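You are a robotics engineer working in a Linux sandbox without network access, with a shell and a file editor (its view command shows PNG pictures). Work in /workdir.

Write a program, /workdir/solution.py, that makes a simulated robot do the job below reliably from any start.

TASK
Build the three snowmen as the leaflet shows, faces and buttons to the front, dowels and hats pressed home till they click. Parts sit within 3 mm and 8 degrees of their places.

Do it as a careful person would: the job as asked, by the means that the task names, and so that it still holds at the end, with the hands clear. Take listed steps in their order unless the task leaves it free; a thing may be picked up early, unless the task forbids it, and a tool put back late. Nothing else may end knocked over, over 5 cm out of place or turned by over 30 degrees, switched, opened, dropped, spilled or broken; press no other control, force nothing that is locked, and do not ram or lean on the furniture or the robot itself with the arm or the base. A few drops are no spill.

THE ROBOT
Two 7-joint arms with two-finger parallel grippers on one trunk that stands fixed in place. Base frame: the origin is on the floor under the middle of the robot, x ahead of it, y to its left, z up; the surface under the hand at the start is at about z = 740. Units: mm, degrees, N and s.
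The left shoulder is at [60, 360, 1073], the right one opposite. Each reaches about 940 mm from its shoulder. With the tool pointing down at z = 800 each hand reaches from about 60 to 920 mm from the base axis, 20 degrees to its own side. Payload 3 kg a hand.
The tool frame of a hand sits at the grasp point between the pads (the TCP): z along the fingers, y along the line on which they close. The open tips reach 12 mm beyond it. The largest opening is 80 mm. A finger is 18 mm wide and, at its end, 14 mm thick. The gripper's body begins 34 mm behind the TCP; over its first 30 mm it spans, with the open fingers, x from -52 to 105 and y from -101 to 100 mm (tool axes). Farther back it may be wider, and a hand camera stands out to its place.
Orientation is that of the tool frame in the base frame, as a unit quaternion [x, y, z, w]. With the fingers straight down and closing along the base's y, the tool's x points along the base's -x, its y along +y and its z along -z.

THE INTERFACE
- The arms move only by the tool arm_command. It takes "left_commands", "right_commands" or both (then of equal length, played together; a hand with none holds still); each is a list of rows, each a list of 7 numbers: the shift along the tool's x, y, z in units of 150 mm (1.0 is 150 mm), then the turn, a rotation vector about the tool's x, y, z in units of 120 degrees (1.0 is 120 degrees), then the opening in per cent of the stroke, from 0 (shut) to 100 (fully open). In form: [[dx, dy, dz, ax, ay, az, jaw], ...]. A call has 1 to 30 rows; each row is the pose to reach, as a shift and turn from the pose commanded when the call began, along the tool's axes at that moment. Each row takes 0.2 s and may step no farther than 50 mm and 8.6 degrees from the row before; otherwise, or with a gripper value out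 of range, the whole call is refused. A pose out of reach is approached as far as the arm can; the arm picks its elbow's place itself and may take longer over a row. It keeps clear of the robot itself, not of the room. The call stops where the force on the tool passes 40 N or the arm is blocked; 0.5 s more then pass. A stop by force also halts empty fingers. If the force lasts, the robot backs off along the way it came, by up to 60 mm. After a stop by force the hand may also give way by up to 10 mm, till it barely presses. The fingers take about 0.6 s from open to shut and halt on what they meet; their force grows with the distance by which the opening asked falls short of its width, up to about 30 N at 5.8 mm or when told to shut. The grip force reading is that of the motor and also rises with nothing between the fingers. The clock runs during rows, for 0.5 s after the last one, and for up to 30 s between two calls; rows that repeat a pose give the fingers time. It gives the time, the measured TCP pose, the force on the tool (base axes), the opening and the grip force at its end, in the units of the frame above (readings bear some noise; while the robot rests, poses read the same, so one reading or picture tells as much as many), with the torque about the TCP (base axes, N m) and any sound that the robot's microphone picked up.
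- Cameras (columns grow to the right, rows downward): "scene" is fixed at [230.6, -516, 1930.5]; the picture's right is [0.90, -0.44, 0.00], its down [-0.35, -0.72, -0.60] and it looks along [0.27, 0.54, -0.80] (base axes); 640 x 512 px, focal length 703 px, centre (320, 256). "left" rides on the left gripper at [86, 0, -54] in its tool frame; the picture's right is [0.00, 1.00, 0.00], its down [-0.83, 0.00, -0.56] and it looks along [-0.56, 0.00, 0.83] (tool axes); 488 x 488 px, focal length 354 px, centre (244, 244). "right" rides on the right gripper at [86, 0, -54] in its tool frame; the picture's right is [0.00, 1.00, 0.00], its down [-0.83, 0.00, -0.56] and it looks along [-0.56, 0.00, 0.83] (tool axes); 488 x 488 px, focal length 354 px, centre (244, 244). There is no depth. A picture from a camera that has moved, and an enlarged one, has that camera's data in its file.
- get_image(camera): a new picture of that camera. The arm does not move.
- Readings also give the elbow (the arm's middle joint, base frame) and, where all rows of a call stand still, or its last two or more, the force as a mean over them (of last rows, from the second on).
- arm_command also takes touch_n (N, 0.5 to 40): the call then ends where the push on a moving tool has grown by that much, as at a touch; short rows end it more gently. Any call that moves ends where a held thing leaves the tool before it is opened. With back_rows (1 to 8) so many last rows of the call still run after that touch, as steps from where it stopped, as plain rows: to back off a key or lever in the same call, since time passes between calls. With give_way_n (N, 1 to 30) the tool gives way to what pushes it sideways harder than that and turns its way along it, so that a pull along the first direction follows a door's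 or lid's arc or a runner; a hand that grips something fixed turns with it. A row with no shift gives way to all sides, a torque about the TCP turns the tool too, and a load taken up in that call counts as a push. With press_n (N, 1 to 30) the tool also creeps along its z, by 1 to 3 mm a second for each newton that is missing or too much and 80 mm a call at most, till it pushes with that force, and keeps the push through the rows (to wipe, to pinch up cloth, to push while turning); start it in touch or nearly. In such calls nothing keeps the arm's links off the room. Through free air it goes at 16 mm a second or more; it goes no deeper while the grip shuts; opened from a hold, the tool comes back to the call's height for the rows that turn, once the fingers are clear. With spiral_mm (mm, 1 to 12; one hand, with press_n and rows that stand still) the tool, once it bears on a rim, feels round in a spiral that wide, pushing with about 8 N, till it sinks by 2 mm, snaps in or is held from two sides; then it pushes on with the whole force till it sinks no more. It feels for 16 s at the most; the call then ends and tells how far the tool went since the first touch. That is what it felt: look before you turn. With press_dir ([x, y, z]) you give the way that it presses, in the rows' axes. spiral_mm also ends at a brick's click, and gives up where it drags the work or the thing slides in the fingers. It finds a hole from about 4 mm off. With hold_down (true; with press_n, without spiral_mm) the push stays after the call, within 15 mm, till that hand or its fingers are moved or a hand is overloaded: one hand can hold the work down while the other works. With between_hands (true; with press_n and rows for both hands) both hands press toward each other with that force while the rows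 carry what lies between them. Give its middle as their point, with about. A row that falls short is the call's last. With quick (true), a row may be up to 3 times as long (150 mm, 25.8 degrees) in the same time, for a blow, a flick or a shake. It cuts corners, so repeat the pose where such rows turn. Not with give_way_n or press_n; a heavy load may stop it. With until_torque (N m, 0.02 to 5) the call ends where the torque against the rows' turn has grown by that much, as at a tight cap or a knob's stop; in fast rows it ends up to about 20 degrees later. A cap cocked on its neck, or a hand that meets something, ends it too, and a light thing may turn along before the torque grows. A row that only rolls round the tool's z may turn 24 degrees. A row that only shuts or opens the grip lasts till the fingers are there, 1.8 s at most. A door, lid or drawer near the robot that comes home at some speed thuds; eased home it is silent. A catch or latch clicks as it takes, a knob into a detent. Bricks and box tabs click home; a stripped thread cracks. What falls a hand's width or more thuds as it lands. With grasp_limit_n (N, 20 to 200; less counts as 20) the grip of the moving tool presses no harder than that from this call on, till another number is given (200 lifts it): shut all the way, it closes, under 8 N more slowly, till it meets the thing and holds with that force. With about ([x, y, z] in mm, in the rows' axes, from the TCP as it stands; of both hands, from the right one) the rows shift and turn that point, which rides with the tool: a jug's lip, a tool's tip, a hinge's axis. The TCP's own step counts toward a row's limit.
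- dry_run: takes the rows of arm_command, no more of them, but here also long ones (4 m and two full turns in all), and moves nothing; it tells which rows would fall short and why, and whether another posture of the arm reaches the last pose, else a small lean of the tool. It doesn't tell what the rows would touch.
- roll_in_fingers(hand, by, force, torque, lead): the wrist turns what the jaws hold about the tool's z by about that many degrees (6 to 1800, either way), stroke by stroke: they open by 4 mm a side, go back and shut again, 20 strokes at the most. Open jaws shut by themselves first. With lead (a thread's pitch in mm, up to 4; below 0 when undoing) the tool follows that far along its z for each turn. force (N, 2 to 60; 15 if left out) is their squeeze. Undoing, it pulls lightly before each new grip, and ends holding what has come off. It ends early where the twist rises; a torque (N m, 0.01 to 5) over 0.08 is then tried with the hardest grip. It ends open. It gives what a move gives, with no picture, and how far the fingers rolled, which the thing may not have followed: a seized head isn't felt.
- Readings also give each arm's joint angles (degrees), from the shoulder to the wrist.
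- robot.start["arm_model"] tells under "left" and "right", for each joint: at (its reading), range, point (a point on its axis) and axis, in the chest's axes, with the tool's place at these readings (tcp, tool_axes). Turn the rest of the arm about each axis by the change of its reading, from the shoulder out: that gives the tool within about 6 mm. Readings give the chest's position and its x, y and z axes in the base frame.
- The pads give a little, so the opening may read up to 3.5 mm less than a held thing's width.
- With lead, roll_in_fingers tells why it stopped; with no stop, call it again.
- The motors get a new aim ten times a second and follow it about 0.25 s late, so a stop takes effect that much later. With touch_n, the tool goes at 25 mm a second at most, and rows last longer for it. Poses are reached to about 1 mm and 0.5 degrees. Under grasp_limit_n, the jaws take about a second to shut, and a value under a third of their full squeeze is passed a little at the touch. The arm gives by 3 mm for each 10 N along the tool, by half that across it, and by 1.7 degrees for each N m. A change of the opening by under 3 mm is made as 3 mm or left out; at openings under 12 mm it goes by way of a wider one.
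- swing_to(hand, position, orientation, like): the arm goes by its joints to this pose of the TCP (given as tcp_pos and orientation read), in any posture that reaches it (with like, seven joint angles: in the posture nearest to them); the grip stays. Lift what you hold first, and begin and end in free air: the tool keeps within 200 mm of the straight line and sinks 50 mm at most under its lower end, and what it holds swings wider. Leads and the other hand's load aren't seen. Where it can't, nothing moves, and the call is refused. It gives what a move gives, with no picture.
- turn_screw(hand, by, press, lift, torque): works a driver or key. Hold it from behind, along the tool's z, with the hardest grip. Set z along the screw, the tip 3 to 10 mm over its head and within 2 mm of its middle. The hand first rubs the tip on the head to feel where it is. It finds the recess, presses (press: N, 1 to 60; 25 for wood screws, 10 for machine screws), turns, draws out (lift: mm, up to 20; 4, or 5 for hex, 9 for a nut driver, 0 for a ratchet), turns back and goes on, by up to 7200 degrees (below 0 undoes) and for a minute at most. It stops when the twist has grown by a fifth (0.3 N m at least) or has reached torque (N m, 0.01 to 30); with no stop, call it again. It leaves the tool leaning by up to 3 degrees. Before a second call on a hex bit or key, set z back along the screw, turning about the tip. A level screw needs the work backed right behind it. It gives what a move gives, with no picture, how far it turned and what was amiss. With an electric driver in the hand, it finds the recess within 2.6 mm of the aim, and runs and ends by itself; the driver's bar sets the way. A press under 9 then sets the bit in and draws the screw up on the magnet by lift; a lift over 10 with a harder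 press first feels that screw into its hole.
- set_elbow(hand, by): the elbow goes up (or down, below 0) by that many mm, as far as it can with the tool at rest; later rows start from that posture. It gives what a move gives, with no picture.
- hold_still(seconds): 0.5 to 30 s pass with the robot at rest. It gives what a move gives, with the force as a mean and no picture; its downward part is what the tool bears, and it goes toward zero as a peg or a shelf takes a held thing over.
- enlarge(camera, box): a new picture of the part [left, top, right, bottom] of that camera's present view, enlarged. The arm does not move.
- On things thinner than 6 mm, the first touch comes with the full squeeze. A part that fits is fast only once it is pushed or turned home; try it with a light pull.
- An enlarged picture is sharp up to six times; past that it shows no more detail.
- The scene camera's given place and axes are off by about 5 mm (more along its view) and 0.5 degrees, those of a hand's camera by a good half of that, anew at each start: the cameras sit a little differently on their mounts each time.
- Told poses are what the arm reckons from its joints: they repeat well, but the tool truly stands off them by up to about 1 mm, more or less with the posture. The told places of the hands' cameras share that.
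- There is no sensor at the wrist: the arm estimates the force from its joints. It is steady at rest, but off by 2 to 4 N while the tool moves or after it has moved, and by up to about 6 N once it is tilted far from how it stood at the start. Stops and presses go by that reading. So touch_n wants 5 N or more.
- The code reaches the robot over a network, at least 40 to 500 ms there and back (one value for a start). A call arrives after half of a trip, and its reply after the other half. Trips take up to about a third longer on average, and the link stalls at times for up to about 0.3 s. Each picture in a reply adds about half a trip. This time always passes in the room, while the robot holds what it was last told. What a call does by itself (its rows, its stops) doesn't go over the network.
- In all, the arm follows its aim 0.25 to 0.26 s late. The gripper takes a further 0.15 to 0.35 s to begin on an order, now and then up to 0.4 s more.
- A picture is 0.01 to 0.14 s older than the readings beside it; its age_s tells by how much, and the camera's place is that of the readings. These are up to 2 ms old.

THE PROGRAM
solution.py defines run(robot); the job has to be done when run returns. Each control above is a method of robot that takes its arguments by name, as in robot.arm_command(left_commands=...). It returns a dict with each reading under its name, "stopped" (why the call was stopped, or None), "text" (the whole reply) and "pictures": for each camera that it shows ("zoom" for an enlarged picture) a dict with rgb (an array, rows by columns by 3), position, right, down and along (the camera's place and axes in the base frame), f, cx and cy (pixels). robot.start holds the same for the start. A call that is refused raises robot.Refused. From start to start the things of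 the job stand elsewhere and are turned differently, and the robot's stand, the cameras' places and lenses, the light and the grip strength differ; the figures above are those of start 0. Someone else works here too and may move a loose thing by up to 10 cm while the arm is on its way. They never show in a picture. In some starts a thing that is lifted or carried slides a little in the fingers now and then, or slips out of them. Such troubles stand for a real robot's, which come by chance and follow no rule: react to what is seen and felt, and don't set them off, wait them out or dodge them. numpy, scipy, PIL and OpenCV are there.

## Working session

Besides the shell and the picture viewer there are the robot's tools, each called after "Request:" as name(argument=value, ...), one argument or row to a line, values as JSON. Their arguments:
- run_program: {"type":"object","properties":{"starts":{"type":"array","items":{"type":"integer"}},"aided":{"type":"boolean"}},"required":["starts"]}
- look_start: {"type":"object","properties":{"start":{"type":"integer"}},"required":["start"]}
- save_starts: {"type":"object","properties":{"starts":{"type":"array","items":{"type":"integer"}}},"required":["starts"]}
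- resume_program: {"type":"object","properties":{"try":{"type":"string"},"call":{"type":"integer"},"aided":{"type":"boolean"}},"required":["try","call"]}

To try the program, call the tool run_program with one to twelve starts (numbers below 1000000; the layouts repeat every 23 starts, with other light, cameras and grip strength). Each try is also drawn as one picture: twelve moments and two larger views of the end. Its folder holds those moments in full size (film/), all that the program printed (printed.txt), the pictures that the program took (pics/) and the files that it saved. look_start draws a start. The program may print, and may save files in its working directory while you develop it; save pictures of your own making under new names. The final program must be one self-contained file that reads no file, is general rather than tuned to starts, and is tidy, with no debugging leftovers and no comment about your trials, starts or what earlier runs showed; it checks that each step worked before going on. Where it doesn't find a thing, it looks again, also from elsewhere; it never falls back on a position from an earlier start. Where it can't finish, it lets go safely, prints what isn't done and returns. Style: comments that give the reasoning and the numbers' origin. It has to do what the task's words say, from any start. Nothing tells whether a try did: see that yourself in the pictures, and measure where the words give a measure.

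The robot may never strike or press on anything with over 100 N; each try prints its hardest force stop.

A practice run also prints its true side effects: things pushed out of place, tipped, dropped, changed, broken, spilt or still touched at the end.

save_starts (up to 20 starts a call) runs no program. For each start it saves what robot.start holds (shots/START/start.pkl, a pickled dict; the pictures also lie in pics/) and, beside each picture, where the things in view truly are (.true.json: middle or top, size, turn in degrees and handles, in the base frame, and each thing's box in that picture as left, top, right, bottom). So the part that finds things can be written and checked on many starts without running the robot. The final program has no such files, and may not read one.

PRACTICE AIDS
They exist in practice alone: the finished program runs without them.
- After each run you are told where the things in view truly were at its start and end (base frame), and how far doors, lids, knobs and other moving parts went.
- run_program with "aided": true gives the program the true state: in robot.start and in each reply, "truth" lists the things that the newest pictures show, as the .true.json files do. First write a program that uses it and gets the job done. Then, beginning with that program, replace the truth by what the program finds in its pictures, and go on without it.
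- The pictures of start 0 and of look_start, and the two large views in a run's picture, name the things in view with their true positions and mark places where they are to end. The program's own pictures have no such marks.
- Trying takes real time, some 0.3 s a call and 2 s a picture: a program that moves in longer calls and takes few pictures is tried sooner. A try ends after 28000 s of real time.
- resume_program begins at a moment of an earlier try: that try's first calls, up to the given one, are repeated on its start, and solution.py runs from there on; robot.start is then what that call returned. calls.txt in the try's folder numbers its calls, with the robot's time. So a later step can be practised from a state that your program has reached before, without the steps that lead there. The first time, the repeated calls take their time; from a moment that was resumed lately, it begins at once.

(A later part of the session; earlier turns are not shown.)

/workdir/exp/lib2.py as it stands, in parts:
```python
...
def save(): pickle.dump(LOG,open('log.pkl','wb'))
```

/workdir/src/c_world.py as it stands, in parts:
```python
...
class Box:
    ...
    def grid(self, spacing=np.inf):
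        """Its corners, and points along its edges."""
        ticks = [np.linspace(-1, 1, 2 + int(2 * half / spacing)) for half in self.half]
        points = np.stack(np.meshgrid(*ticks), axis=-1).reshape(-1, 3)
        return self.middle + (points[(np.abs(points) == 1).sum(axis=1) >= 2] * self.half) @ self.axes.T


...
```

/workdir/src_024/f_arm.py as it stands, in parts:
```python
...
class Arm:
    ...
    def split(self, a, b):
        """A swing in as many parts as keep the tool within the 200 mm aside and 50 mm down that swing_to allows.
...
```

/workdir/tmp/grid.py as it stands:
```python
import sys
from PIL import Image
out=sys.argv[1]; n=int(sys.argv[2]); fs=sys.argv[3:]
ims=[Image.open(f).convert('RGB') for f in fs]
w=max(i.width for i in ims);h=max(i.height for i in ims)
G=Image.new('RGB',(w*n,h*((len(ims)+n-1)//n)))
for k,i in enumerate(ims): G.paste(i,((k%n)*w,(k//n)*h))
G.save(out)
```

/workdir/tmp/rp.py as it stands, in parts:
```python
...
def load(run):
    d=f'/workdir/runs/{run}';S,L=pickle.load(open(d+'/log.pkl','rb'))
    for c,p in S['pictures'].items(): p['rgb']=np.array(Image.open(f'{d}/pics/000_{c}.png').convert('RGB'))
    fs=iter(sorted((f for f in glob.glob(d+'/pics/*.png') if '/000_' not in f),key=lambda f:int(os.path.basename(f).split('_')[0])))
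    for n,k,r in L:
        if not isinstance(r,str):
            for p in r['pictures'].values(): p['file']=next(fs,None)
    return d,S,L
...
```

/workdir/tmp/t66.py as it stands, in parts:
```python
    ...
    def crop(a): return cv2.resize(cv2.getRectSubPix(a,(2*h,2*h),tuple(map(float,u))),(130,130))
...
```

Request:
run_program(
  starts=[134,135,136,137,138,139,140,141,142,143,144,145],
)

```text
start 134: the program ran to its end; ended at 1164 s after 691 calls; force stops 0; side effects: none; picture: runs/036_start134/film.png
truly, at the start (base frame, mm): red buttoned ball middle [767.0, 561.0, 774.0], turned -164.0 degrees; red buttoned belly middle [417.0, 548.0, 762.0], turned 74.0 degrees; red scarf ring middle [795.0, 126.0, 760.0], turned -90.0 degrees; red cheeked head middle [746.0, 268.0, 765.0], turned 92.0 degrees; green buttoned ball middle [639.0, 469.0, 770.0], turned -84.0 degrees; green buttoned belly middle [678.0, 598.0, 757.0], turned -93.0 degrees; green scarf ring middle [795.0, 56.0, 760.0], turned -90.0 degrees; green cheeked head middle [831.0, 489.0, 763.0], turned 136.0 degrees; blue buttoned ball middle [729.0, 386.0, 767.0], turned 101.0 degrees; blue buttoned belly middle [729.0, 470.0, 764.0], turned -25.0 degrees; blue scarf ring middle [795.0, 196.0, 760.0], turned -90.0 degrees; blue cheeked head middle [543.0, 428.0, 761.0], turned -43.0 degrees; red tipped dowel middle [795.0, -194.0, 830.0], turned -90.0 degrees; red banded hat middle [665.0, -234.0, 762.0], turned -90.0 degrees; green tipped dowel middle [795.0, -254.0, 822.0], turned -90.0 degrees; green banded hat middle [640.0, -94.0, 761.0], turned 99.0 degrees
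truly, at the end (base frame, mm): red buttoned ball middle [650.0, 212.0, 794.0], turned -90.0 degrees; red buttoned belly middle [650.0, 211.0, 839.0], turned -90.0 degrees; red scarf ring middle [650.0, 212.0, 863.0], turned -120.0 degrees; red cheeked head middle [645.0, 212.0, 883.0], turned -91.0 degrees; green buttoned ball middle [650.0, 121.0, 790.0], turned -91.0 degrees; green buttoned belly middle [650.0, 122.0, 828.0], turned -93.0 degrees; green scarf ring middle [650.0, 121.0, 850.0], turned -114.0 degrees; green cheeked head middle [644.0, 122.0, 868.0], turned -92.0 degrees; blue buttoned ball middle [650.0, 38.0, 787.0], turned -90.0 degrees; blue buttoned belly middle [650.0, 38.0, 819.0], turned -91.0 degrees; blue scarf ring middle [650.0, 39.0, 837.0], turned -90.0 degrees; blue cheeked head middle [644.0, 39.0, 854.0], turned -91.0 degrees; red banded hat middle [650.0, 212.0, 913.0], turned -25.0 degrees; green banded hat middle [649.0, 121.0, 894.0], turned 150.0 degrees; blue banded hat middle [650.0, 40.0, 877.0], turned -57.0 degrees; stock room door middle [685.0, -668.0, 999.0], turned to 92.0 degrees (shut 0.0, open 100.0)
truly, parts that move: stock room door turns from 0 (shut) to 100 (open) degrees: 92 at the start, 92 to 92 on the way, 92 at the end
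The green hat: the snowman leans
The blue hat: the snowman leans
The blue hat: the snowman leans
All three snowmen are built.

start 135: the program ran to its end; ended at 1011 s after 670 calls; force stops 0; side effects: none; picture: runs/036_start135/film.png
truly, at the start (base frame, mm): red buttoned ball middle [661.0, 608.0, 774.0], turned 166.0 degrees; red buttoned belly middle [467.0, 548.0, 762.0], turned -21.0 degrees; red scarf ring middle [745.0, 176.0, 760.0], turned -90.0 degrees; red cheeked head middle [775.0, 356.0, 765.0], turned -139.0 degrees; green buttoned ball middle [510.0, 473.0, 770.0], turned 110.0 degrees; green buttoned belly middle [743.0, 605.0, 766.0], turned 104.0 degrees; green scarf ring middle [745.0, 106.0, 760.0], turned -90.0 degrees; green cheeked head middle [658.0, 440.0, 763.0], turned 68.0 degrees; blue buttoned ball middle [680.0, 317.0, 767.0], turned -102.0 degrees; blue buttoned belly middle [782.0, 428.0, 764.0], turned -17.0 degrees; blue scarf ring middle [745.0, 246.0, 760.0], turned -90.0 degrees; blue cheeked head middle [566.0, 552.0, 761.0], turned -46.0 degrees; red tipped dowel middle [745.0, -144.0, 830.0], turned -90.0 degrees; red banded hat middle [615.0, -184.0, 762.0], turned -90.0 degrees; green tipped dowel middle [745.0, -204.0, 822.0], turned -90.0 degrees; green banded hat middle [595.0, -34.0, 761.0], turned -90.0 degrees
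truly, at the end (base frame, mm): red buttoned ball middle [600.0, 260.0, 794.0], turned -90.0 degrees; red buttoned belly middle [600.0, 260.0, 839.0], turned -90.0 degrees; red scarf ring middle [600.0, 261.0, 863.0], turned -113.0 degrees; red cheeked head middle [594.0, 261.0, 883.0], turned -89.0 degrees; green buttoned ball middle [601.0, 170.0, 790.0], turned -90.0 degrees; green buttoned belly middle [600.0, 170.0, 828.0], turned -90.0 degrees; green scarf ring middle [600.0, 171.0, 850.0], turned -60.0 degrees; green cheeked head middle [595.0, 170.0, 868.0], turned -89.0 degrees; blue buttoned ball middle [601.0, 87.0, 787.0], turned -90.0 degrees; blue buttoned belly middle [601.0, 87.0, 819.0], turned -89.0 degrees; blue scarf ring middle [601.0, 87.0, 837.0], turned -98.0 degrees; blue cheeked head middle [595.0, 88.0, 854.0], turned -90.0 degrees; red banded hat middle [600.0, 260.0, 913.0], turned -30.0 degrees; green banded hat middle [600.0, 170.0, 894.0], turned -40.0 degrees; blue tipped dowel middle [601.0, 88.0, 815.0], turned -68.0 degrees; blue banded hat middle [602.0, 88.0, 877.0], turned 86.0 degrees
The red hat: the snowman leans
The green hat: the snowman leans
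All three snowmen are built.

start 136: the program ran to its end; ended at 1206 s after 760 calls; force stops 0; side effects: none; picture: runs/036_start136/film.png
truly, at the start (base frame, mm): red buttoned ball middle [634.0, 592.0, 765.0], turned -155.0 degrees; red buttoned belly middle [365.0, 166.0, 762.0], turned -100.0 degrees; red scarf ring middle [745.0, 126.0, 760.0], turned -90.0 degrees; red cheeked head middle [722.0, 415.0, 765.0], turned 37.0 degrees; green buttoned ball middle [491.0, 415.0, 770.0], turned 65.0 degrees; green buttoned belly middle [725.0, 623.0, 757.0], turned -18.0 degrees; green scarf ring middle [745.0, 56.0, 760.0], turned -90.0 degrees; green cheeked head middle [653.0, 461.0, 763.0], turned -80.0 degrees; blue buttoned ball middle [681.0, 320.0, 767.0], turned 151.0 degrees; blue buttoned belly middle [635.0, 398.0, 764.0], turned 99.0 degrees; blue scarf ring middle [745.0, 196.0, 760.0], turned -90.0 degrees; blue cheeked head middle [503.0, 516.0, 761.0], turned -90.0 degrees; red tipped dowel middle [745.0, -194.0, 830.0], turned -90.0 degrees; red banded hat middle [615.0, -234.0, 762.0], turned -90.0 degrees; green tipped dowel middle [745.0, -254.0, 822.0], turned -90.0 degrees; green banded hat middle [607.0, -103.0, 761.0], turned 21.0 degrees
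truly, at the end (base frame, mm): red buttoned ball middle [601.0, 211.0, 794.0], turned -90.0 degrees; red buttoned belly middle [600.0, 211.0, 839.0], turned -90.0 degrees; red scarf ring middle [600.0, 211.0, 863.0], turned -130.0 degrees; red cheeked head middle [595.0, 211.0, 883.0], turned -89.0 degrees; green buttoned ball middle [600.0, 121.0, 790.0], turned -91.0 degrees; green buttoned belly middle [600.0, 121.0, 828.0], turned -91.0 degrees; green scarf ring middle [600.0, 121.0, 850.0], turned -52.0 degrees; green cheeked head middle [594.0, 121.0, 868.0], turned -90.0 degrees; blue buttoned ball middle [599.0, 38.0, 787.0], turned -91.0 degrees; blue buttoned belly middle [600.0, 38.0, 819.0], turned -91.0 degrees; blue scarf ring middle [599.0, 38.0, 837.0], turned -110.0 degrees; blue cheeked head middle [594.0, 38.0, 854.0], turned -91.0 degrees; red banded hat middle [600.0, 211.0, 913.0], turned -11.0 degrees; green banded hat middle [599.0, 121.0, 894.0], turned 52.0 degrees; blue tipped dowel middle [600.0, 38.0, 815.0], turned -62.0 degrees; blue banded hat middle [600.0, 39.0, 876.0], turned -71.0 degrees
truly, parts that move: stock room door lever turns from 0 (shut) to 40 (open) degrees: -0 at the start, -0 to -0 on the way, -0 at the end; stock room door turns from 0 (shut) to 100 (open) degrees: 92 at the start, 92 to 92 on the way, 92 at the end
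The blue scarf: it did not come up with the hand
The red hat: the snowman leans
The green hat: the snowman leans
All three snowmen are built.

start 137: the program ran to its end; ended at 1116 s after 683 calls; force stops 0; side effects: none; picture: runs/036_start137/film.png
truly, at the start (base frame, mm): red buttoned ball middle [756.0, 693.0, 765.0], turned 153.0 degrees; red buttoned belly middle [419.0, 359.0, 760.0], turned -165.0 degrees; red scarf ring middle [745.0, 226.0, 760.0], turned -90.0 degrees; red cheeked head middle [634.0, 684.0, 756.0], turned 2.0 degrees; green buttoned ball middle [592.0, 434.0, 770.0], turned -84.0 degrees; green buttoned belly middle [871.0, 441.0, 757.0], turned 76.0 degrees; green scarf ring middle [745.0, 156.0, 760.0], turned -90.0 degrees; green cheeked head middle [747.0, 451.0, 763.0], turned -104.0 degrees; blue buttoned ball middle [737.0, 368.0, 767.0], turned -147.0 degrees; blue buttoned belly middle [783.0, 543.0, 764.0], turned 128.0 degrees; blue scarf ring middle [745.0, 296.0, 760.0], turned -90.0 degrees; blue cheeked head middle [502.0, 549.0, 761.0], turned 63.0 degrees; red tipped dowel middle [745.0, -94.0, 830.0], turned -90.0 degrees; red banded hat middle [615.0, -134.0, 762.0], turned -90.0 degrees; green tipped dowel middle [745.0, -154.0, 822.0], turned -90.0 degrees; green banded hat middle [577.0, 26.0, 761.0], turned 105.0 degrees
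truly, at the end (base frame, mm): red buttoned ball middle [600.0, 311.0, 794.0], turned -91.0 degrees; red buttoned belly middle [600.0, 310.0, 839.0], turned -90.0 degrees; red scarf ring middle [600.0, 311.0, 863.0], turned -60.0 degrees; red cheeked head middle [594.0, 310.0, 883.0], turned -89.0 degrees; green buttoned ball middle [600.0, 220.0, 790.0], turned -90.0 degrees; green buttoned belly middle [600.0, 220.0, 828.0], turned -91.0 degrees; green scarf ring middle [600.0, 220.0, 850.0], turned -113.0 degrees; green cheeked head middle [594.0, 220.0, 868.0], turned -90.0 degrees; blue buttoned ball middle [600.0, 137.0, 787.0], turned -90.0 degrees; blue buttoned belly middle [600.0, 138.0, 819.0], turned -90.0 degrees; blue scarf ring middle [600.0, 137.0, 837.0], turned -106.0 degrees; blue cheeked head middle [594.0, 138.0, 854.0], turned -90.0 degrees; red banded hat middle [600.0, 310.0, 913.0], turned -13.0 degrees; green banded hat middle [600.0, 221.0, 894.0], turned 123.0 degrees; blue tipped dowel middle [599.0, 138.0, 815.0], turned -71.0 degrees; blue banded hat middle [600.0, 138.0, 877.0], turned -56.0 degrees
truly, parts that move: stock room door turns from 0 (shut) to 100 (open) degrees: 92 at the start, 92 to 92 on the way, 92 at the end
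The green hat: the snowman leans
All three snowmen are built.

start 138: the program ran to its end; ended at 1148 s after 663 calls; force stops 0; side effects: none; picture: runs/036_start138/film.png
truly, at the start (base frame, mm): red buttoned ball middle [660.0, 556.0, 774.0], turned -52.0 degrees; red buttoned belly middle [511.0, 280.0, 769.0], turned 79.0 degrees; red scarf ring middle [745.0, 176.0, 760.0], turned -90.0 degrees; red cheeked head middle [634.0, 403.0, 765.0], turned 162.0 degrees; green buttoned ball middle [526.0, 444.0, 770.0], turned -106.0 degrees; green buttoned belly middle [762.0, 634.0, 757.0], turned 167.0 degrees; green scarf ring middle [745.0, 106.0, 760.0], turned -90.0 degrees; green cheeked head middle [636.0, 662.0, 754.0], turned -156.0 degrees; blue buttoned ball middle [681.0, 326.0, 767.0], turned -167.0 degrees; blue buttoned belly middle [704.0, 382.0, 764.0], turned -13.0 degrees; blue scarf ring middle [745.0, 246.0, 760.0], turned -90.0 degrees; blue cheeked head middle [551.0, 378.0, 761.0], turned -53.0 degrees; red tipped dowel middle [745.0, -144.0, 830.0], turned -90.0 degrees; red banded hat middle [615.0, -184.0, 762.0], turned -90.0 degrees; green tipped dowel middle [745.0, -204.0, 822.0], turned -90.0 degrees; green banded hat middle [595.0, -34.0, 761.0], turned -90.0 degrees
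truly, at the end (base frame, mm): red buttoned ball middle [600.0, 261.0, 794.0], turned -90.0 degrees; red buttoned belly middle [600.0, 261.0, 839.0], turned -90.0 degrees; red scarf ring middle [600.0, 261.0, 863.0], turned -55.0 degrees; red cheeked head middle [594.0, 261.0, 883.0], turned -91.0 degrees; green buttoned ball middle [600.0, 172.0, 790.0], turned -91.0 degrees; green buttoned belly middle [600.0, 172.0, 828.0], turned -90.0 degrees; green scarf ring middle [600.0, 172.0, 850.0], turned -56.0 degrees; green cheeked head middle [595.0, 172.0, 868.0], turned -88.0 degrees; blue buttoned ball middle [600.0, 88.0, 787.0], turned -90.0 degrees; blue buttoned belly middle [600.0, 88.0, 819.0], turned -89.0 degrees; blue scarf ring middle [600.0, 88.0, 837.0], turned -83.0 degrees; blue cheeked head middle [594.0, 88.0, 854.0], turned -89.0 degrees; red banded hat middle [600.0, 261.0, 913.0], turned -38.0 degrees; green banded hat middle [599.0, 172.0, 894.0], turned -41.0 degrees; blue banded hat middle [600.0, 88.0, 877.0], turned -58.0 degrees; stock room door middle [635.0, -618.0, 999.0], turned to 92.0 degrees (shut 0.0, open 100.0)
truly, parts that move: stock room door turns from 0 (shut) to 100 (open) degrees: 92 at the start, 92 to 92 on the way, 92 at the end
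The red hat: the snowman leans
The blue hat: the snowman leans
The green hat: the snowman leans
All three snowmen are built.

start 139: the program ran to its end; ended at 1101 s after 683 calls; force stops 0; side effects: none; picture: runs/036_start139/film.png
truly, at the start (base frame, mm): red buttoned ball middle [687.0, 602.0, 774.0], turned -178.0 degrees; red buttoned belly middle [562.0, 341.0, 769.0], turned -139.0 degrees; red scarf ring middle [795.0, 176.0, 760.0], turned -90.0 degrees; red cheeked head middle [705.0, 404.0, 765.0], turned 87.0 degrees; green buttoned ball middle [462.0, 476.0, 761.0], turned 109.0 degrees; green buttoned belly middle [775.0, 560.0, 766.0], turned -59.0 degrees; green scarf ring middle [795.0, 106.0, 760.0], turned -90.0 degrees; green cheeked head middle [881.0, 394.0, 753.0], turned 95.0 degrees; blue buttoned ball middle [756.0, 324.0, 767.0], turned 3.0 degrees; blue buttoned belly middle [818.0, 452.0, 764.0], turned 109.0 degrees; blue scarf ring middle [795.0, 246.0, 760.0], turned -90.0 degrees; blue cheeked head middle [539.0, 562.0, 761.0], turned -99.0 degrees; red tipped dowel middle [795.0, -144.0, 830.0], turned -90.0 degrees; red banded hat middle [665.0, -184.0, 762.0], turned -90.0 degrees; green tipped dowel middle [795.0, -204.0, 822.0], turned -90.0 degrees; green banded hat middle [645.0, -34.0, 761.0], turned -90.0 degrees
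truly, at the end (base frame, mm): red buttoned ball middle [650.0, 261.0, 794.0], turned -89.0 degrees; red buttoned belly middle [650.0, 261.0, 839.0], turned -90.0 degrees; red scarf ring middle [649.0, 261.0, 863.0], turned -124.0 degrees; red cheeked head middle [644.0, 261.0, 883.0], turned -90.0 degrees; green buttoned ball middle [651.0, 171.0, 790.0], turned -90.0 degrees; green buttoned belly middle [650.0, 171.0, 828.0], turned -90.0 degrees; green scarf ring middle [650.0, 172.0, 850.0], turned -54.0 degrees; green cheeked head middle [645.0, 171.0, 868.0], turned -86.0 degrees; blue buttoned ball middle [650.0, 88.0, 787.0], turned -91.0 degrees; blue buttoned belly middle [650.0, 89.0, 819.0], turned -90.0 degrees; blue scarf ring middle [649.0, 89.0, 837.0], turned -120.0 degrees; blue cheeked head middle [645.0, 88.0, 854.0], turned -90.0 degrees; red banded hat middle [650.0, 260.0, 913.0], turned -3.0 degrees; green banded hat middle [650.0, 171.0, 894.0], turned -44.0 degrees; blue banded hat middle [649.0, 89.0, 877.0], turned -88.0 degrees; stock room door middle [685.0, -618.0, 999.0], turned to 92.0 degrees (shut 0.0, open 100.0)
truly, parts that move: stock room door turns from 0 (shut) to 100 (open) degrees: 92 at the start, 92 to 92 on the way, 92 at the end
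The blue hat: the snowman leans
All three snowmen are built.

start 140: the program ran to its end; ended at 1005 s after 651 calls; force stops 0; side effects: none; picture: runs/036_start140/film.png
truly, at the start (base frame, mm): red buttoned ball middle [752.0, 328.0, 774.0], turned 127.0 degrees; red buttoned belly middle [537.0, 358.0, 769.0], turned -150.0 degrees; red scarf ring middle [745.0, 176.0, 760.0], turned -90.0 degrees; red cheeked head middle [775.0, 429.0, 765.0], turned -44.0 degrees; green buttoned ball middle [491.0, 550.0, 770.0], turned -79.0 degrees; green buttoned belly middle [775.0, 536.0, 766.0], turned 34.0 degrees; green scarf ring middle [745.0, 106.0, 760.0], turned -90.0 degrees; green cheeked head middle [770.0, 592.0, 763.0], turned -90.0 degrees; blue buttoned ball middle [686.0, 644.0, 758.0], turned -17.0 degrees; blue buttoned belly middle [639.0, 459.0, 764.0], turned -26.0 degrees; blue scarf ring middle [745.0, 246.0, 760.0], turned -90.0 degrees; blue cheeked head middle [606.0, 381.0, 761.0], turned -53.0 degrees; red tipped dowel middle [745.0, -144.0, 830.0], turned -90.0 degrees; red banded hat middle [597.0, -168.0, 762.0], turned 179.0 degrees; green tipped dowel middle [745.0, -204.0, 822.0], turned -90.0 degrees; green banded hat middle [595.0, -34.0, 761.0], turned -90.0 degrees
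truly, at the end (base frame, mm): red buttoned ball middle [600.0, 260.0, 794.0], turned -91.0 degrees; red buttoned belly middle [600.0, 260.0, 839.0], turned -90.0 degrees; red scarf ring middle [600.0, 260.0, 863.0], turned -52.0 degrees; red cheeked head middle [594.0, 260.0, 883.0], turned -89.0 degrees; green buttoned ball middle [600.0, 170.0, 790.0], turned -90.0 degrees; green buttoned belly middle [600.0, 170.0, 828.0], turned -89.0 degrees; green scarf ring middle [600.0, 170.0, 850.0], turned -67.0 degrees; green cheeked head middle [595.0, 170.0, 868.0], turned -90.0 degrees; blue buttoned ball middle [600.0, 87.0, 787.0], turned -90.0 degrees; blue buttoned belly middle [599.0, 87.0, 819.0], turned -90.0 degrees; blue scarf ring middle [599.0, 87.0, 837.0], turned -119.0 degrees; blue cheeked head middle [594.0, 87.0, 854.0], turned -90.0 degrees; red banded hat middle [600.0, 259.0, 913.0], turned 152.0 degrees; green banded hat middle [600.0, 169.0, 894.0], turned -42.0 degrees; blue banded hat middle [600.0, 86.0, 877.0], turned 133.0 degrees; stock room door middle [635.0, -618.0, 999.0], turned to 92.0 degrees (shut 0.0, open 100.0)
truly, parts that move: stock room door turns from 0 (shut) to 100 (open) degrees: 92 at the start, 92 to 92 on the way, 92 at the end
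The blue scarf: stopped (left hand): the held thing left the tool; the commanded pose is now the measured one
The red hat: the snowman leans
The green hat: the snowman leans
The blue hat: the snowman leans
All three snowmen are built.

start 141: the program ran to its end; ended at 1606 s after 989 calls; force stops 0; side effects: none; picture: runs/036_start141/film.png
truly, at the start (base frame, mm): red buttoned ball middle [770.0, 456.0, 774.0], turned -77.0 degrees; red scarf ring middle [745.0, 126.0, 760.0], turned -90.0 degrees; red cheeked head middle [711.0, 594.0, 756.0], turned 159.0 degrees; green buttoned ball middle [497.0, 152.0, 770.0], turned 23.0 degrees; green buttoned belly middle [627.0, 406.0, 766.0], turned -168.0 degrees; green scarf ring middle [745.0, 56.0, 760.0], turned -90.0 degrees; green cheeked head middle [686.0, 302.0, 763.0], turned -50.0 degrees; blue buttoned ball middle [769.0, 285.0, 767.0], turned -172.0 degrees; blue buttoned belly middle [769.0, 390.0, 764.0], turned -168.0 degrees; blue scarf ring middle [745.0, 196.0, 760.0], turned -90.0 degrees; blue cheeked head middle [532.0, 343.0, 761.0], turned -109.0 degrees; red tipped dowel middle [745.0, -194.0, 830.0], turned -90.0 degrees; red banded hat middle [615.0, -234.0, 762.0], turned -90.0 degrees; green tipped dowel middle [745.0, -254.0, 822.0], turned -90.0 degrees; green banded hat middle [575.0, -105.0, 761.0], turned 140.0 degrees; blue tipped dowel middle [745.0, -134.0, 814.0], turned -90.0 degrees
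truly, at the end (base frame, mm): red buttoned ball middle [601.0, 210.0, 794.0], turned -90.0 degrees; red buttoned belly middle [600.0, 210.0, 839.0], turned -90.0 degrees; red scarf ring middle [600.0, 210.0, 863.0], turned -126.0 degrees; red cheeked head middle [595.0, 210.0, 883.0], turned -89.0 degrees; green buttoned ball middle [601.0, 120.0, 790.0], turned -90.0 degrees; green buttoned belly middle [601.0, 120.0, 828.0], turned -91.0 degrees; green scarf ring middle [601.0, 120.0, 850.0], turned -61.0 degrees; green cheeked head middle [595.0, 120.0, 868.0], turned -90.0 degrees; blue buttoned ball middle [601.0, 37.0, 787.0], turned -89.0 degrees; blue buttoned belly middle [601.0, 37.0, 819.0], turned -89.0 degrees; blue scarf ring middle [601.0, 38.0, 837.0], turned -101.0 degrees; blue cheeked head middle [595.0, 37.0, 854.0], turned -89.0 degrees; red banded hat middle [600.0, 209.0, 913.0], turned -14.0 degrees; green banded hat middle [600.0, 121.0, 894.0], turned 170.0 degrees; blue banded hat middle [601.0, 38.0, 877.0], turned -87.0 degrees; stock room door middle [635.0, -668.0, 999.0], turned to 92.0 degrees (shut 0.0, open 100.0)
truly, parts that move: stock room door turns from 0 (shut) to 100 (open) degrees: 92 at the start, 92 to 92 on the way, 92 at the end
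The green belly: stopped (left hand): the held thing left the tool; the commanded pose is now the measured one
The red head: stopped (left hand): the held thing left the tool; the commanded pose is now the measured one
The red head: it is no longer where it was
The red head: stopped (left hand): the held thing left the tool; the commanded pose is now the measured one
The red head: it does not go in
The green hat: the snowman leans
The blue hat: the snowman leans
All three snowmen are built.

start 142: the program ran to its end; ended at 1255 s after 701 calls; force stops 0; side effects: none; picture: runs/036_start142/film.png
truly, at the start (base frame, mm): red buttoned ball middle [744.0, 545.0, 774.0], turned 101.0 degrees; red buttoned belly middle [615.0, 438.0, 769.0], turned -17.0 degrees; red scarf ring middle [795.0, 126.0, 760.0], turned -90.0 degrees; red cheeked head middle [782.0, 344.0, 765.0], turned 105.0 degrees; green buttoned ball middle [539.0, 503.0, 770.0], turned 137.0 degrees; green buttoned belly middle [826.0, 513.0, 766.0], turned 160.0 degrees; green scarf ring middle [795.0, 56.0, 760.0], turned -90.0 degrees; green cheeked head middle [693.0, 350.0, 763.0], turned 62.0 degrees; blue buttoned ball middle [884.0, 348.0, 758.0], turned -75.0 degrees; blue buttoned belly middle [710.0, 421.0, 764.0], turned -52.0 degrees; blue scarf ring middle [795.0, 196.0, 760.0], turned -90.0 degrees; blue cheeked head middle [581.0, 367.0, 761.0], turned -168.0 degrees; red tipped dowel middle [795.0, -194.0, 830.0], turned -90.0 degrees; red banded hat middle [665.0, -234.0, 762.0], turned -90.0 degrees; green tipped dowel middle [795.0, -254.0, 822.0], turned -90.0 degrees; green banded hat middle [645.0, -84.0, 761.0], turned -90.0 degrees
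truly, at the end (base frame, mm): red buttoned ball middle [650.0, 211.0, 794.0], turned -89.0 degrees; red buttoned belly middle [649.0, 211.0, 839.0], turned -90.0 degrees; red cheeked head middle [644.0, 212.0, 883.0], turned -91.0 degrees; green buttoned ball middle [650.0, 121.0, 790.0], turned -90.0 degrees; green buttoned belly middle [650.0, 121.0, 828.0], turned -90.0 degrees; green scarf ring middle [649.0, 121.0, 850.0], turned -51.0 degrees; green cheeked head middle [644.0, 121.0, 868.0], turned -90.0 degrees; blue buttoned ball middle [650.0, 38.0, 787.0], turned -91.0 degrees; blue buttoned belly middle [650.0, 38.0, 819.0], turned -91.0 degrees; blue scarf ring middle [650.0, 38.0, 837.0], turned -89.0 degrees; blue cheeked head middle [645.0, 38.0, 854.0], turned -90.0 degrees; red banded hat middle [649.0, 211.0, 913.0], turned -32.0 degrees; green banded hat middle [649.0, 122.0, 894.0], turned -56.0 degrees; blue banded hat middle [650.0, 38.0, 877.0], turned -79.0 degrees; stock room door lever middle [397.0, -658.0, 1021.0], turned to -0.0 degrees (shut 0.0, open 40.0); stock room door middle [685.0, -668.0, 999.0], turned to 92.0 degrees (shut 0.0, open 100.0)
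truly, parts that move: stock room door lever turns from 0 (shut) to 40 (open) degrees: -0 at the start, -0 to -0 on the way, -0 at the end; stock room door turns from 0 (shut) to 100 (open) degrees: 92 at the start, 92 to 92 on the way, 92 at the end
The red scarf: the fingers did not close on it
The red hat: the snowman leans
The green hat: the snowman leans
The blue hat: the snowman leans
All three snowmen are built.

start 143: the program ran to its end; ended at 1174 s after 752 calls; force stops 0; side effects: none; picture: runs/036_start143/film.png
truly, at the start (base frame, mm): red buttoned ball middle [684.0, 644.0, 765.0], turned 71.0 degrees; red buttoned belly middle [560.0, 343.0, 769.0], turned 173.0 degrees; red scarf ring middle [795.0, 176.0, 760.0], turned -90.0 degrees; red cheeked head middle [723.0, 537.0, 765.0], turned -114.0 degrees; green buttoned ball middle [612.0, 545.0, 770.0], turned -91.0 degrees; green buttoned belly middle [778.0, 391.0, 766.0], turned 0.0 degrees; green scarf ring middle [795.0, 106.0, 760.0], turned -90.0 degrees; green cheeked head middle [753.0, 452.0, 763.0], turned -139.0 degrees; blue buttoned ball middle [844.0, 383.0, 767.0], turned -102.0 degrees; blue buttoned belly middle [841.0, 652.0, 755.0], turned 174.0 degrees; blue scarf ring middle [795.0, 246.0, 760.0], turned -90.0 degrees; blue cheeked head middle [548.0, 445.0, 761.0], turned -62.0 degrees; red tipped dowel middle [795.0, -144.0, 830.0], turned -90.0 degrees; red banded hat middle [665.0, -184.0, 762.0], turned -90.0 degrees; green tipped dowel middle [795.0, -204.0, 822.0], turned -90.0 degrees; green banded hat middle [645.0, -34.0, 761.0], turned -90.0 degrees
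truly, at the end (base frame, mm): red buttoned ball middle [650.0, 262.0, 794.0], turned -89.0 degrees; red buttoned belly middle [650.0, 261.0, 839.0], turned -90.0 degrees; red scarf ring middle [650.0, 261.0, 863.0], turned -120.0 degrees; red cheeked head middle [644.0, 261.0, 883.0], turned -90.0 degrees; green buttoned ball middle [650.0, 171.0, 790.0], turned -90.0 degrees; green buttoned belly middle [650.0, 171.0, 828.0], turned -90.0 degrees; green scarf ring middle [650.0, 171.0, 850.0], turned -51.0 degrees; green cheeked head middle [644.0, 171.0, 868.0], turned -90.0 degrees; blue buttoned ball middle [650.0, 88.0, 787.0], turned -90.0 degrees; blue buttoned belly middle [650.0, 88.0, 819.0], turned -90.0 degrees; blue scarf ring middle [650.0, 87.0, 837.0], turned -90.0 degrees; blue cheeked head middle [644.0, 87.0, 854.0], turned -89.0 degrees; red banded hat middle [650.0, 261.0, 913.0], turned -3.0 degrees; green banded hat middle [650.0, 170.0, 894.0], turned -39.0 degrees; blue tipped dowel middle [650.0, 88.0, 815.0], turned -65.0 degrees; blue banded hat middle [650.0, 87.0, 876.0], turned -80.0 degrees
The green ball: stopped (left hand): the held thing left the tool; the commanded pose is now the measured one
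The red hat: the snowman leans
The green hat: the snowman leans
All three snowmen are built.

start 144: the program ran to its end; ended at 1277 s after 726 calls; force stops 0; side effects: none; picture: runs/036_start144/film.png
truly, at the start (base frame, mm): red buttoned ball middle [715.0, 568.0, 774.0], turned 139.0 degrees; red buttoned belly middle [537.0, 463.0, 769.0], turned 114.0 degrees; red scarf ring middle [795.0, 226.0, 760.0], turned -90.0 degrees; red cheeked head middle [825.0, 511.0, 765.0], turned 29.0 degrees; green buttoned ball middle [537.0, 301.0, 770.0], turned 138.0 degrees; green buttoned belly middle [668.0, 687.0, 757.0], turned 102.0 degrees; green scarf ring middle [795.0, 156.0, 760.0], turned -90.0 degrees; green cheeked head middle [888.0, 410.0, 754.0], turned 148.0 degrees; blue buttoned ball middle [806.0, 693.0, 758.0], turned 67.0 degrees; blue buttoned belly middle [797.0, 433.0, 764.0], turned 128.0 degrees; blue scarf ring middle [795.0, 296.0, 760.0], turned -90.0 degrees; blue cheeked head middle [638.0, 524.0, 761.0], turned -129.0 degrees; red tipped dowel middle [795.0, -94.0, 830.0], turned -90.0 degrees; red banded hat middle [665.0, -134.0, 762.0], turned -90.0 degrees; green tipped dowel middle [795.0, -154.0, 822.0], turned -90.0 degrees; green banded hat middle [645.0, 16.0, 761.0], turned -90.0 degrees
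truly, at the end (base frame, mm): red buttoned ball middle [650.0, 311.0, 794.0], turned -90.0 degrees; red buttoned belly middle [649.0, 311.0, 839.0], turned -90.0 degrees; red scarf ring middle [649.0, 311.0, 863.0], turned -57.0 degrees; red cheeked head middle [644.0, 311.0, 883.0], turned -89.0 degrees; green buttoned ball middle [650.0, 221.0, 790.0], turned -90.0 degrees; green buttoned belly middle [650.0, 221.0, 828.0], turned -90.0 degrees; green scarf ring middle [650.0, 221.0, 850.0], turned -55.0 degrees; green cheeked head middle [645.0, 221.0, 868.0], turned -90.0 degrees; blue buttoned ball middle [650.0, 138.0, 787.0], turned -90.0 degrees; blue buttoned belly middle [650.0, 139.0, 819.0], turned -92.0 degrees; blue scarf ring middle [650.0, 138.0, 837.0], turned -94.0 degrees; blue cheeked head middle [645.0, 138.0, 854.0], turned -91.0 degrees; red banded hat middle [650.0, 311.0, 913.0], turned 174.0 degrees; green tipped dowel middle [650.0, 221.0, 823.0], turned -32.0 degrees; green banded hat middle [650.0, 220.0, 894.0], turned -22.0 degrees; blue banded hat middle [651.0, 139.0, 876.0], turned -52.0 degrees
The green ball: it sits 0.0 mm high and 6 degrees turned
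The red hat: the snowman leans
All three snowmen are built.

start 145: the program ran to its end; ended at 1096 s after 709 calls; force stops 0; side effects: none; picture: runs/036_start145/film.png
truly, at the start (base frame, mm): red buttoned ball middle [663.0, 616.0, 774.0], turned -153.0 degrees; red buttoned belly middle [568.0, 279.0, 769.0], turned 115.0 degrees; red scarf ring middle [795.0, 226.0, 760.0], turned -90.0 degrees; red cheeked head middle [679.0, 420.0, 765.0], turned -72.0 degrees; green buttoned ball middle [568.0, 493.0, 770.0], turned 28.0 degrees; green buttoned belly middle [724.0, 515.0, 766.0], turned 160.0 degrees; green scarf ring middle [795.0, 156.0, 760.0], turned -90.0 degrees; green cheeked head middle [750.0, 701.0, 754.0], turned -41.0 degrees; blue buttoned ball middle [850.0, 434.0, 767.0], turned 93.0 degrees; blue buttoned belly middle [836.0, 694.0, 755.0], turned -150.0 degrees; blue scarf ring middle [795.0, 296.0, 760.0], turned -90.0 degrees; blue cheeked head middle [540.0, 565.0, 761.0], turned 6.0 degrees; red tipped dowel middle [795.0, -94.0, 830.0], turned -90.0 degrees; red banded hat middle [665.0, -134.0, 762.0], turned -90.0 degrees; green tipped dowel middle [795.0, -154.0, 822.0], turned -90.0 degrees; green banded hat middle [649.0, 3.0, 761.0], turned -54.0 degrees
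truly, at the end (base frame, mm): red buttoned ball middle [650.0, 311.0, 794.0], turned -90.0 degrees; red buttoned belly middle [650.0, 310.0, 839.0], turned -89.0 degrees; red scarf ring middle [649.0, 310.0, 863.0], turned -47.0 degrees; red cheeked head middle [644.0, 310.0, 883.0], turned -90.0 degrees; green buttoned ball middle [650.0, 220.0, 790.0], turned -90.0 degrees; green buttoned belly middle [650.0, 221.0, 828.0], turned -92.0 degrees; green scarf ring middle [650.0, 221.0, 850.0], turned -120.0 degrees; green cheeked head middle [644.0, 220.0, 868.0], turned -90.0 degrees; blue buttoned ball middle [650.0, 137.0, 787.0], turned -90.0 degrees; blue buttoned belly middle [650.0, 137.0, 819.0], turned -90.0 degrees; blue scarf ring middle [650.0, 137.0, 837.0], turned -96.0 degrees; blue cheeked head middle [645.0, 138.0, 854.0], turned -90.0 degrees; red banded hat middle [649.0, 310.0, 913.0], turned 16.0 degrees; green banded hat middle [650.0, 221.0, 894.0], turned -24.0 degrees; blue tipped dowel middle [650.0, 137.0, 815.0], turned -57.0 degrees; blue banded hat middle [650.0, 137.0, 877.0], turned -58.0 degrees
The green scarf: it did not come up with the hand
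The red hat: the snowman leans
The green hat: the snowman leans
All three snowmen are built.
```

```bash
cd /workdir; python3 - <<'EOF'
import os,glob,json,numpy as np
from PIL import Image,ImageDraw
ims=[]
for s in range(134,146):
    d='runs/036_start%d/'%s
    im=Image.open(sorted(glob.glob(d+'film/*.png'))[-1]).convert('RGB')
    w,h=im.size
    im=im.crop((int(w*.25),int(h*.33),int(w*.85),int(h*.75))).resize((480,270),Image.LANCZOS)
    ImageDraw.Draw(im).text((4,4),str(s),fill=(255,255,0));ims.append(im)
g=Image.new('RGB',(1920,810))
for i,im in enumerate(ims): g.paste(im,(i%4*480,i//4*270))
g.save('tmp/g.png')
# low close views of the red snowman in 142
d='runs/036_start142/pics/';out=[]
for f in sorted((f[:-5] for f in os.listdir(d) if f.endswith('.json')),key=lambda f:int(f.split('_')[0])):
    j=json.load(open(d+f+'.json'))
    if 'zoom' not in f: continue
    l=(np.array([650,211,875])-j['position'])@np.column_stack([j['right'],j['down'],j['along']])
    uv=np.array([j['cx'],j['cy']])+j['f']*l[:2]/l[2]
    if l[2]>0 and (uv>100).all() and (uv<390).all(): out.append(d+f+'.png')
print(out[-8:])
os.system('python3 tmp/grid.py tmp/g2.png 4 '+' '.join(out[-8:]))
EOF
```

```text
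['runs/036_start142/pics/552_zoom.png', 'runs/036_start142/pics/610_zoom.png', 'runs/036_start142/pics/636_zoom.png', 'runs/036_start142/pics/638_zoom.png', 'runs/036_start142/pics/654_zoom.png', 'runs/036_start142/pics/656_zoom.png', 'runs/036_start142/pics/723_zoom.png', 'runs/036_start142/pics/725_zoom.png']
```

View /workdir/tmp/g.png

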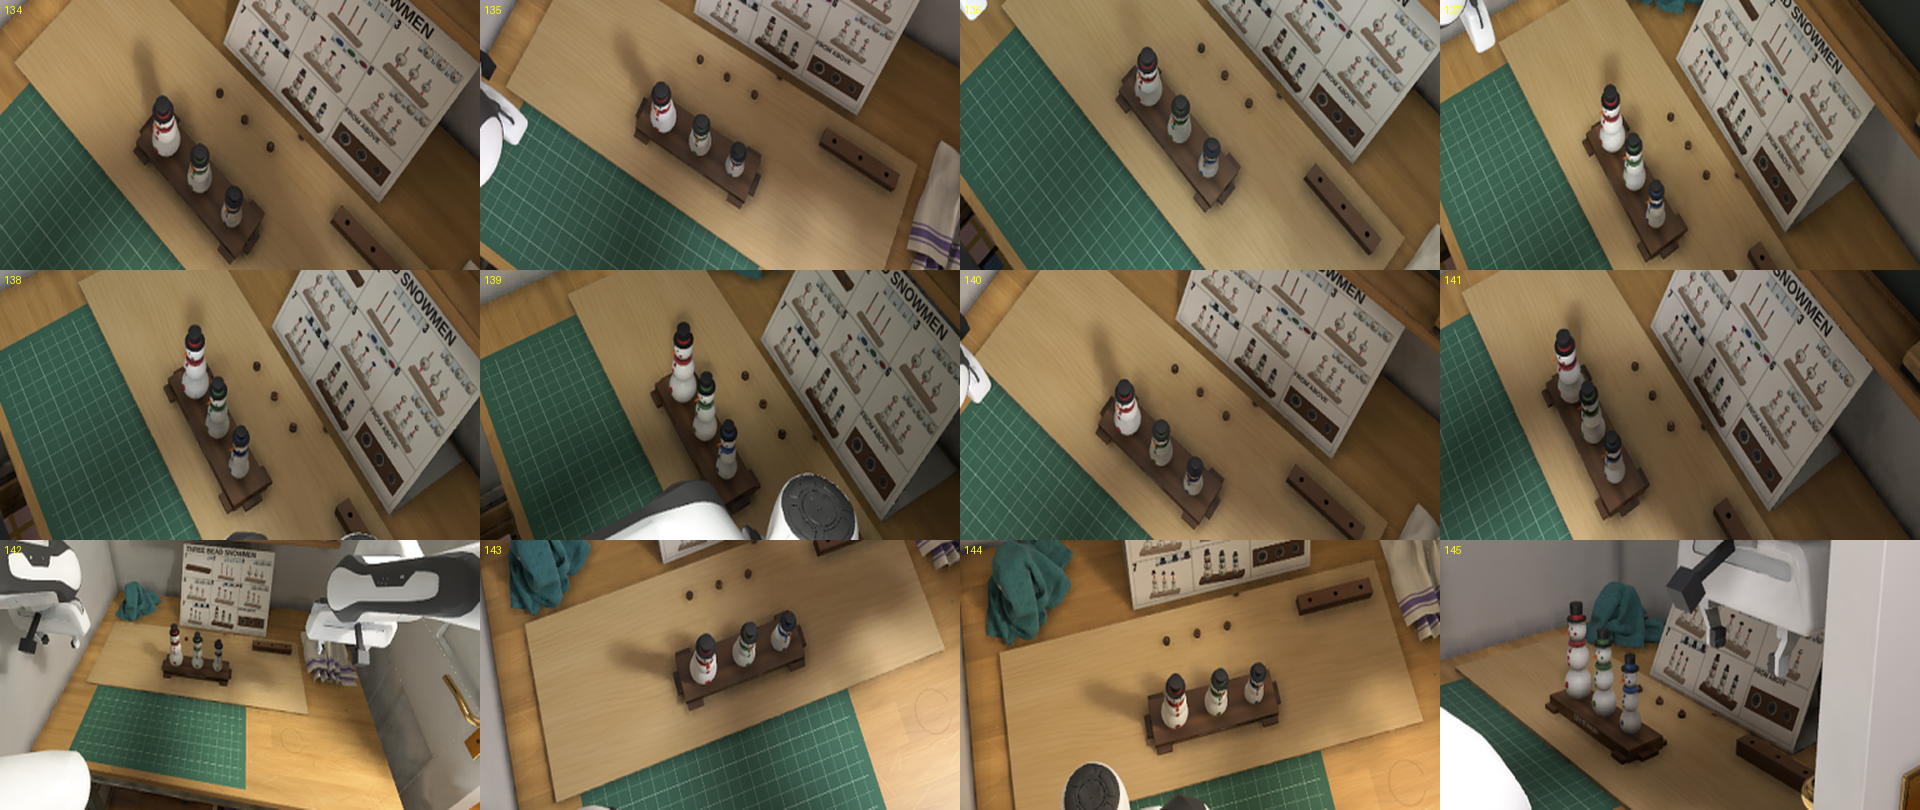

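View /workdir/tmp/g2.png

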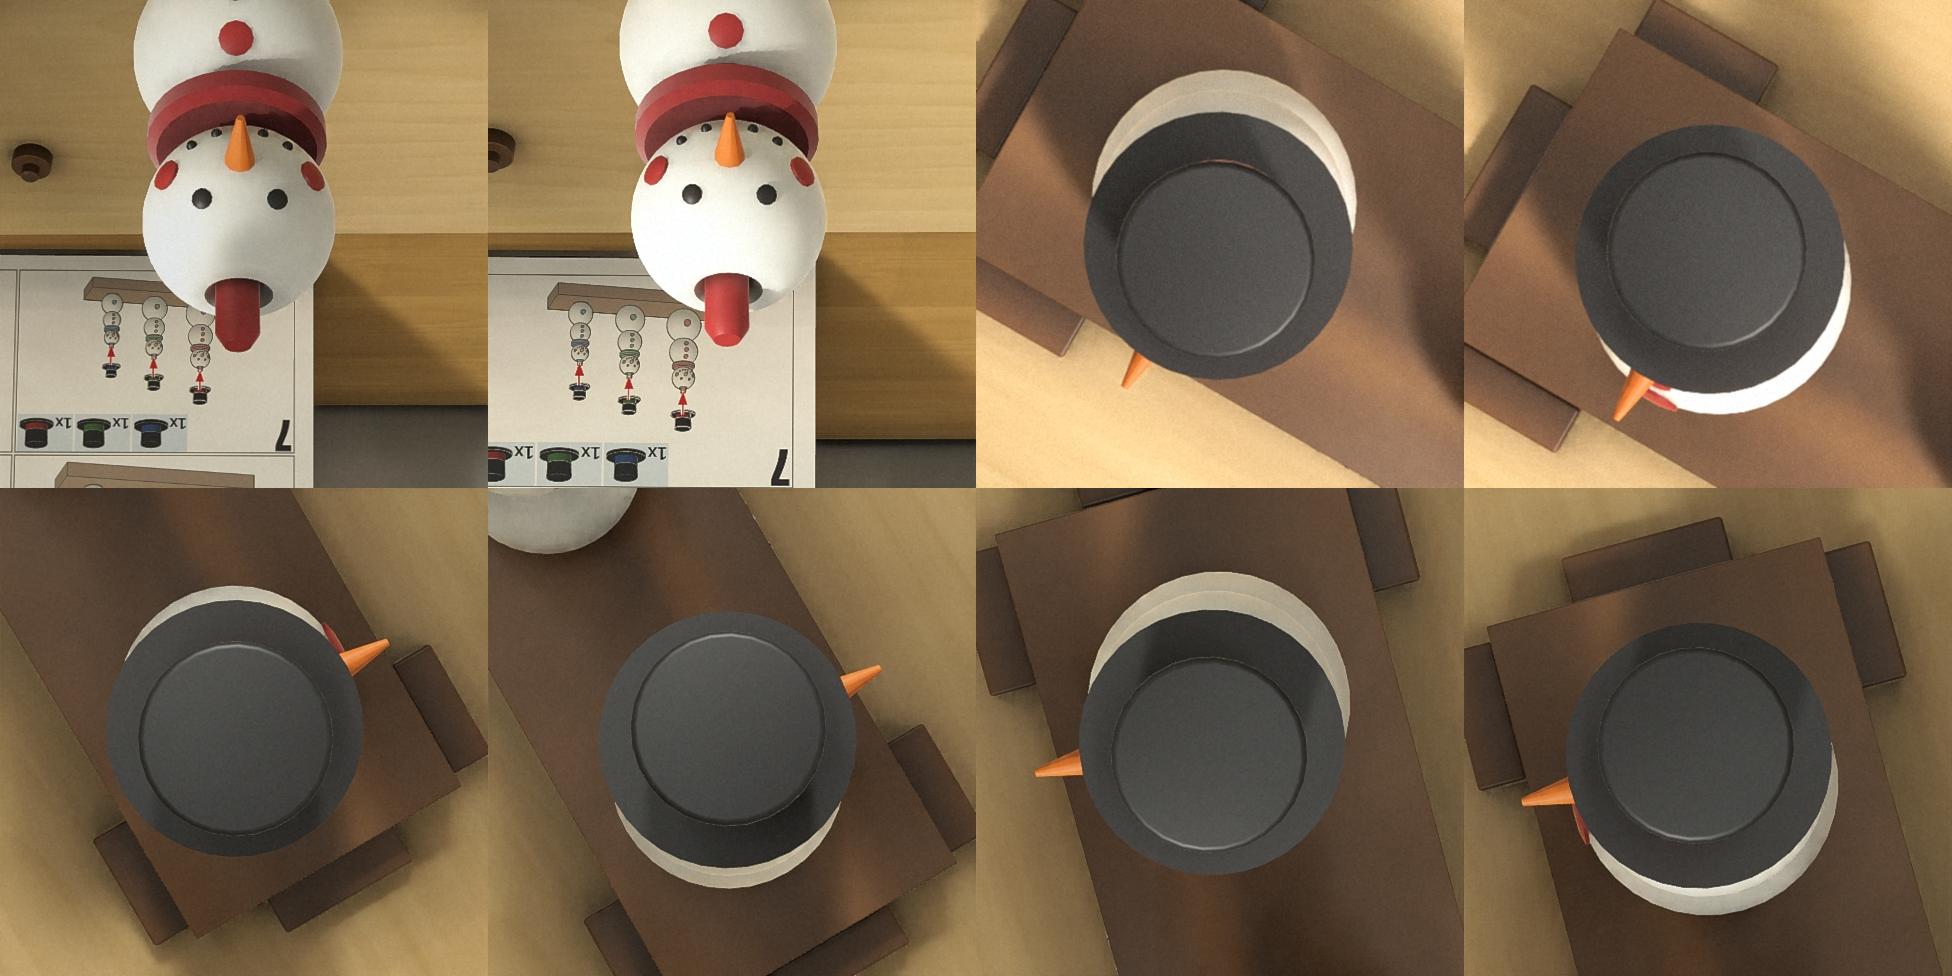

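```bash
cd /workdir; cmp solution.py runs/036_start145/solution.py && echo identical; python3 -m py_compile solution.py && echo compiles; awk 'length>120' solution.py | wc -l; grep -nE "open\(|pickle|imwrite|\.save|truth|import (os|sys|time|json)|TODO|debug" solution.py; echo "-- trial words:"; grep -niE "(#|\"\"\").*(trial|layout|earlier run|start [0-9]|practice|tried on)" solution.py; echo "-- prints:"; grep -n "print(" solution.py; echo "-- troubles in the last 14:"; cat runs/03[46]_*/printed.txt | sed 's/^The [a-z]* [a-z]*: //' | cut -c1-60 | sort | uniq -c
```

```text
identical
compiles
0
-- trial words:
2303:        # A part that can't be had is tried once more when the others of its kind are out of the way.
-- prints:
1828:                print(f'While looking for the {shape.name}: {trouble}')
2259:                print(f'While setting down the {thing.shape.name}: {trouble}')
2279:                    print(f'The {shape.name} is not to be found.')
2286:                print(f'The {shape.name}: {trouble}')
2321:        print(f'Stopped: {trouble}')
2324:    print('Not done: ' + ', '.join(missing) if missing else 'All three snowmen are built.')
-- troubles in the last 14:
     14 All three snowmen are built.
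      2 it did not come up with the hand
      2 it does not go in
      2 it is no longer where it was
      1 it sits 0.0 mm high and 6 degrees turned
      5 stopped (left hand): the held thing left the tool; the comma
      1 the fingers did not close on it
     34 the snowman leans
```

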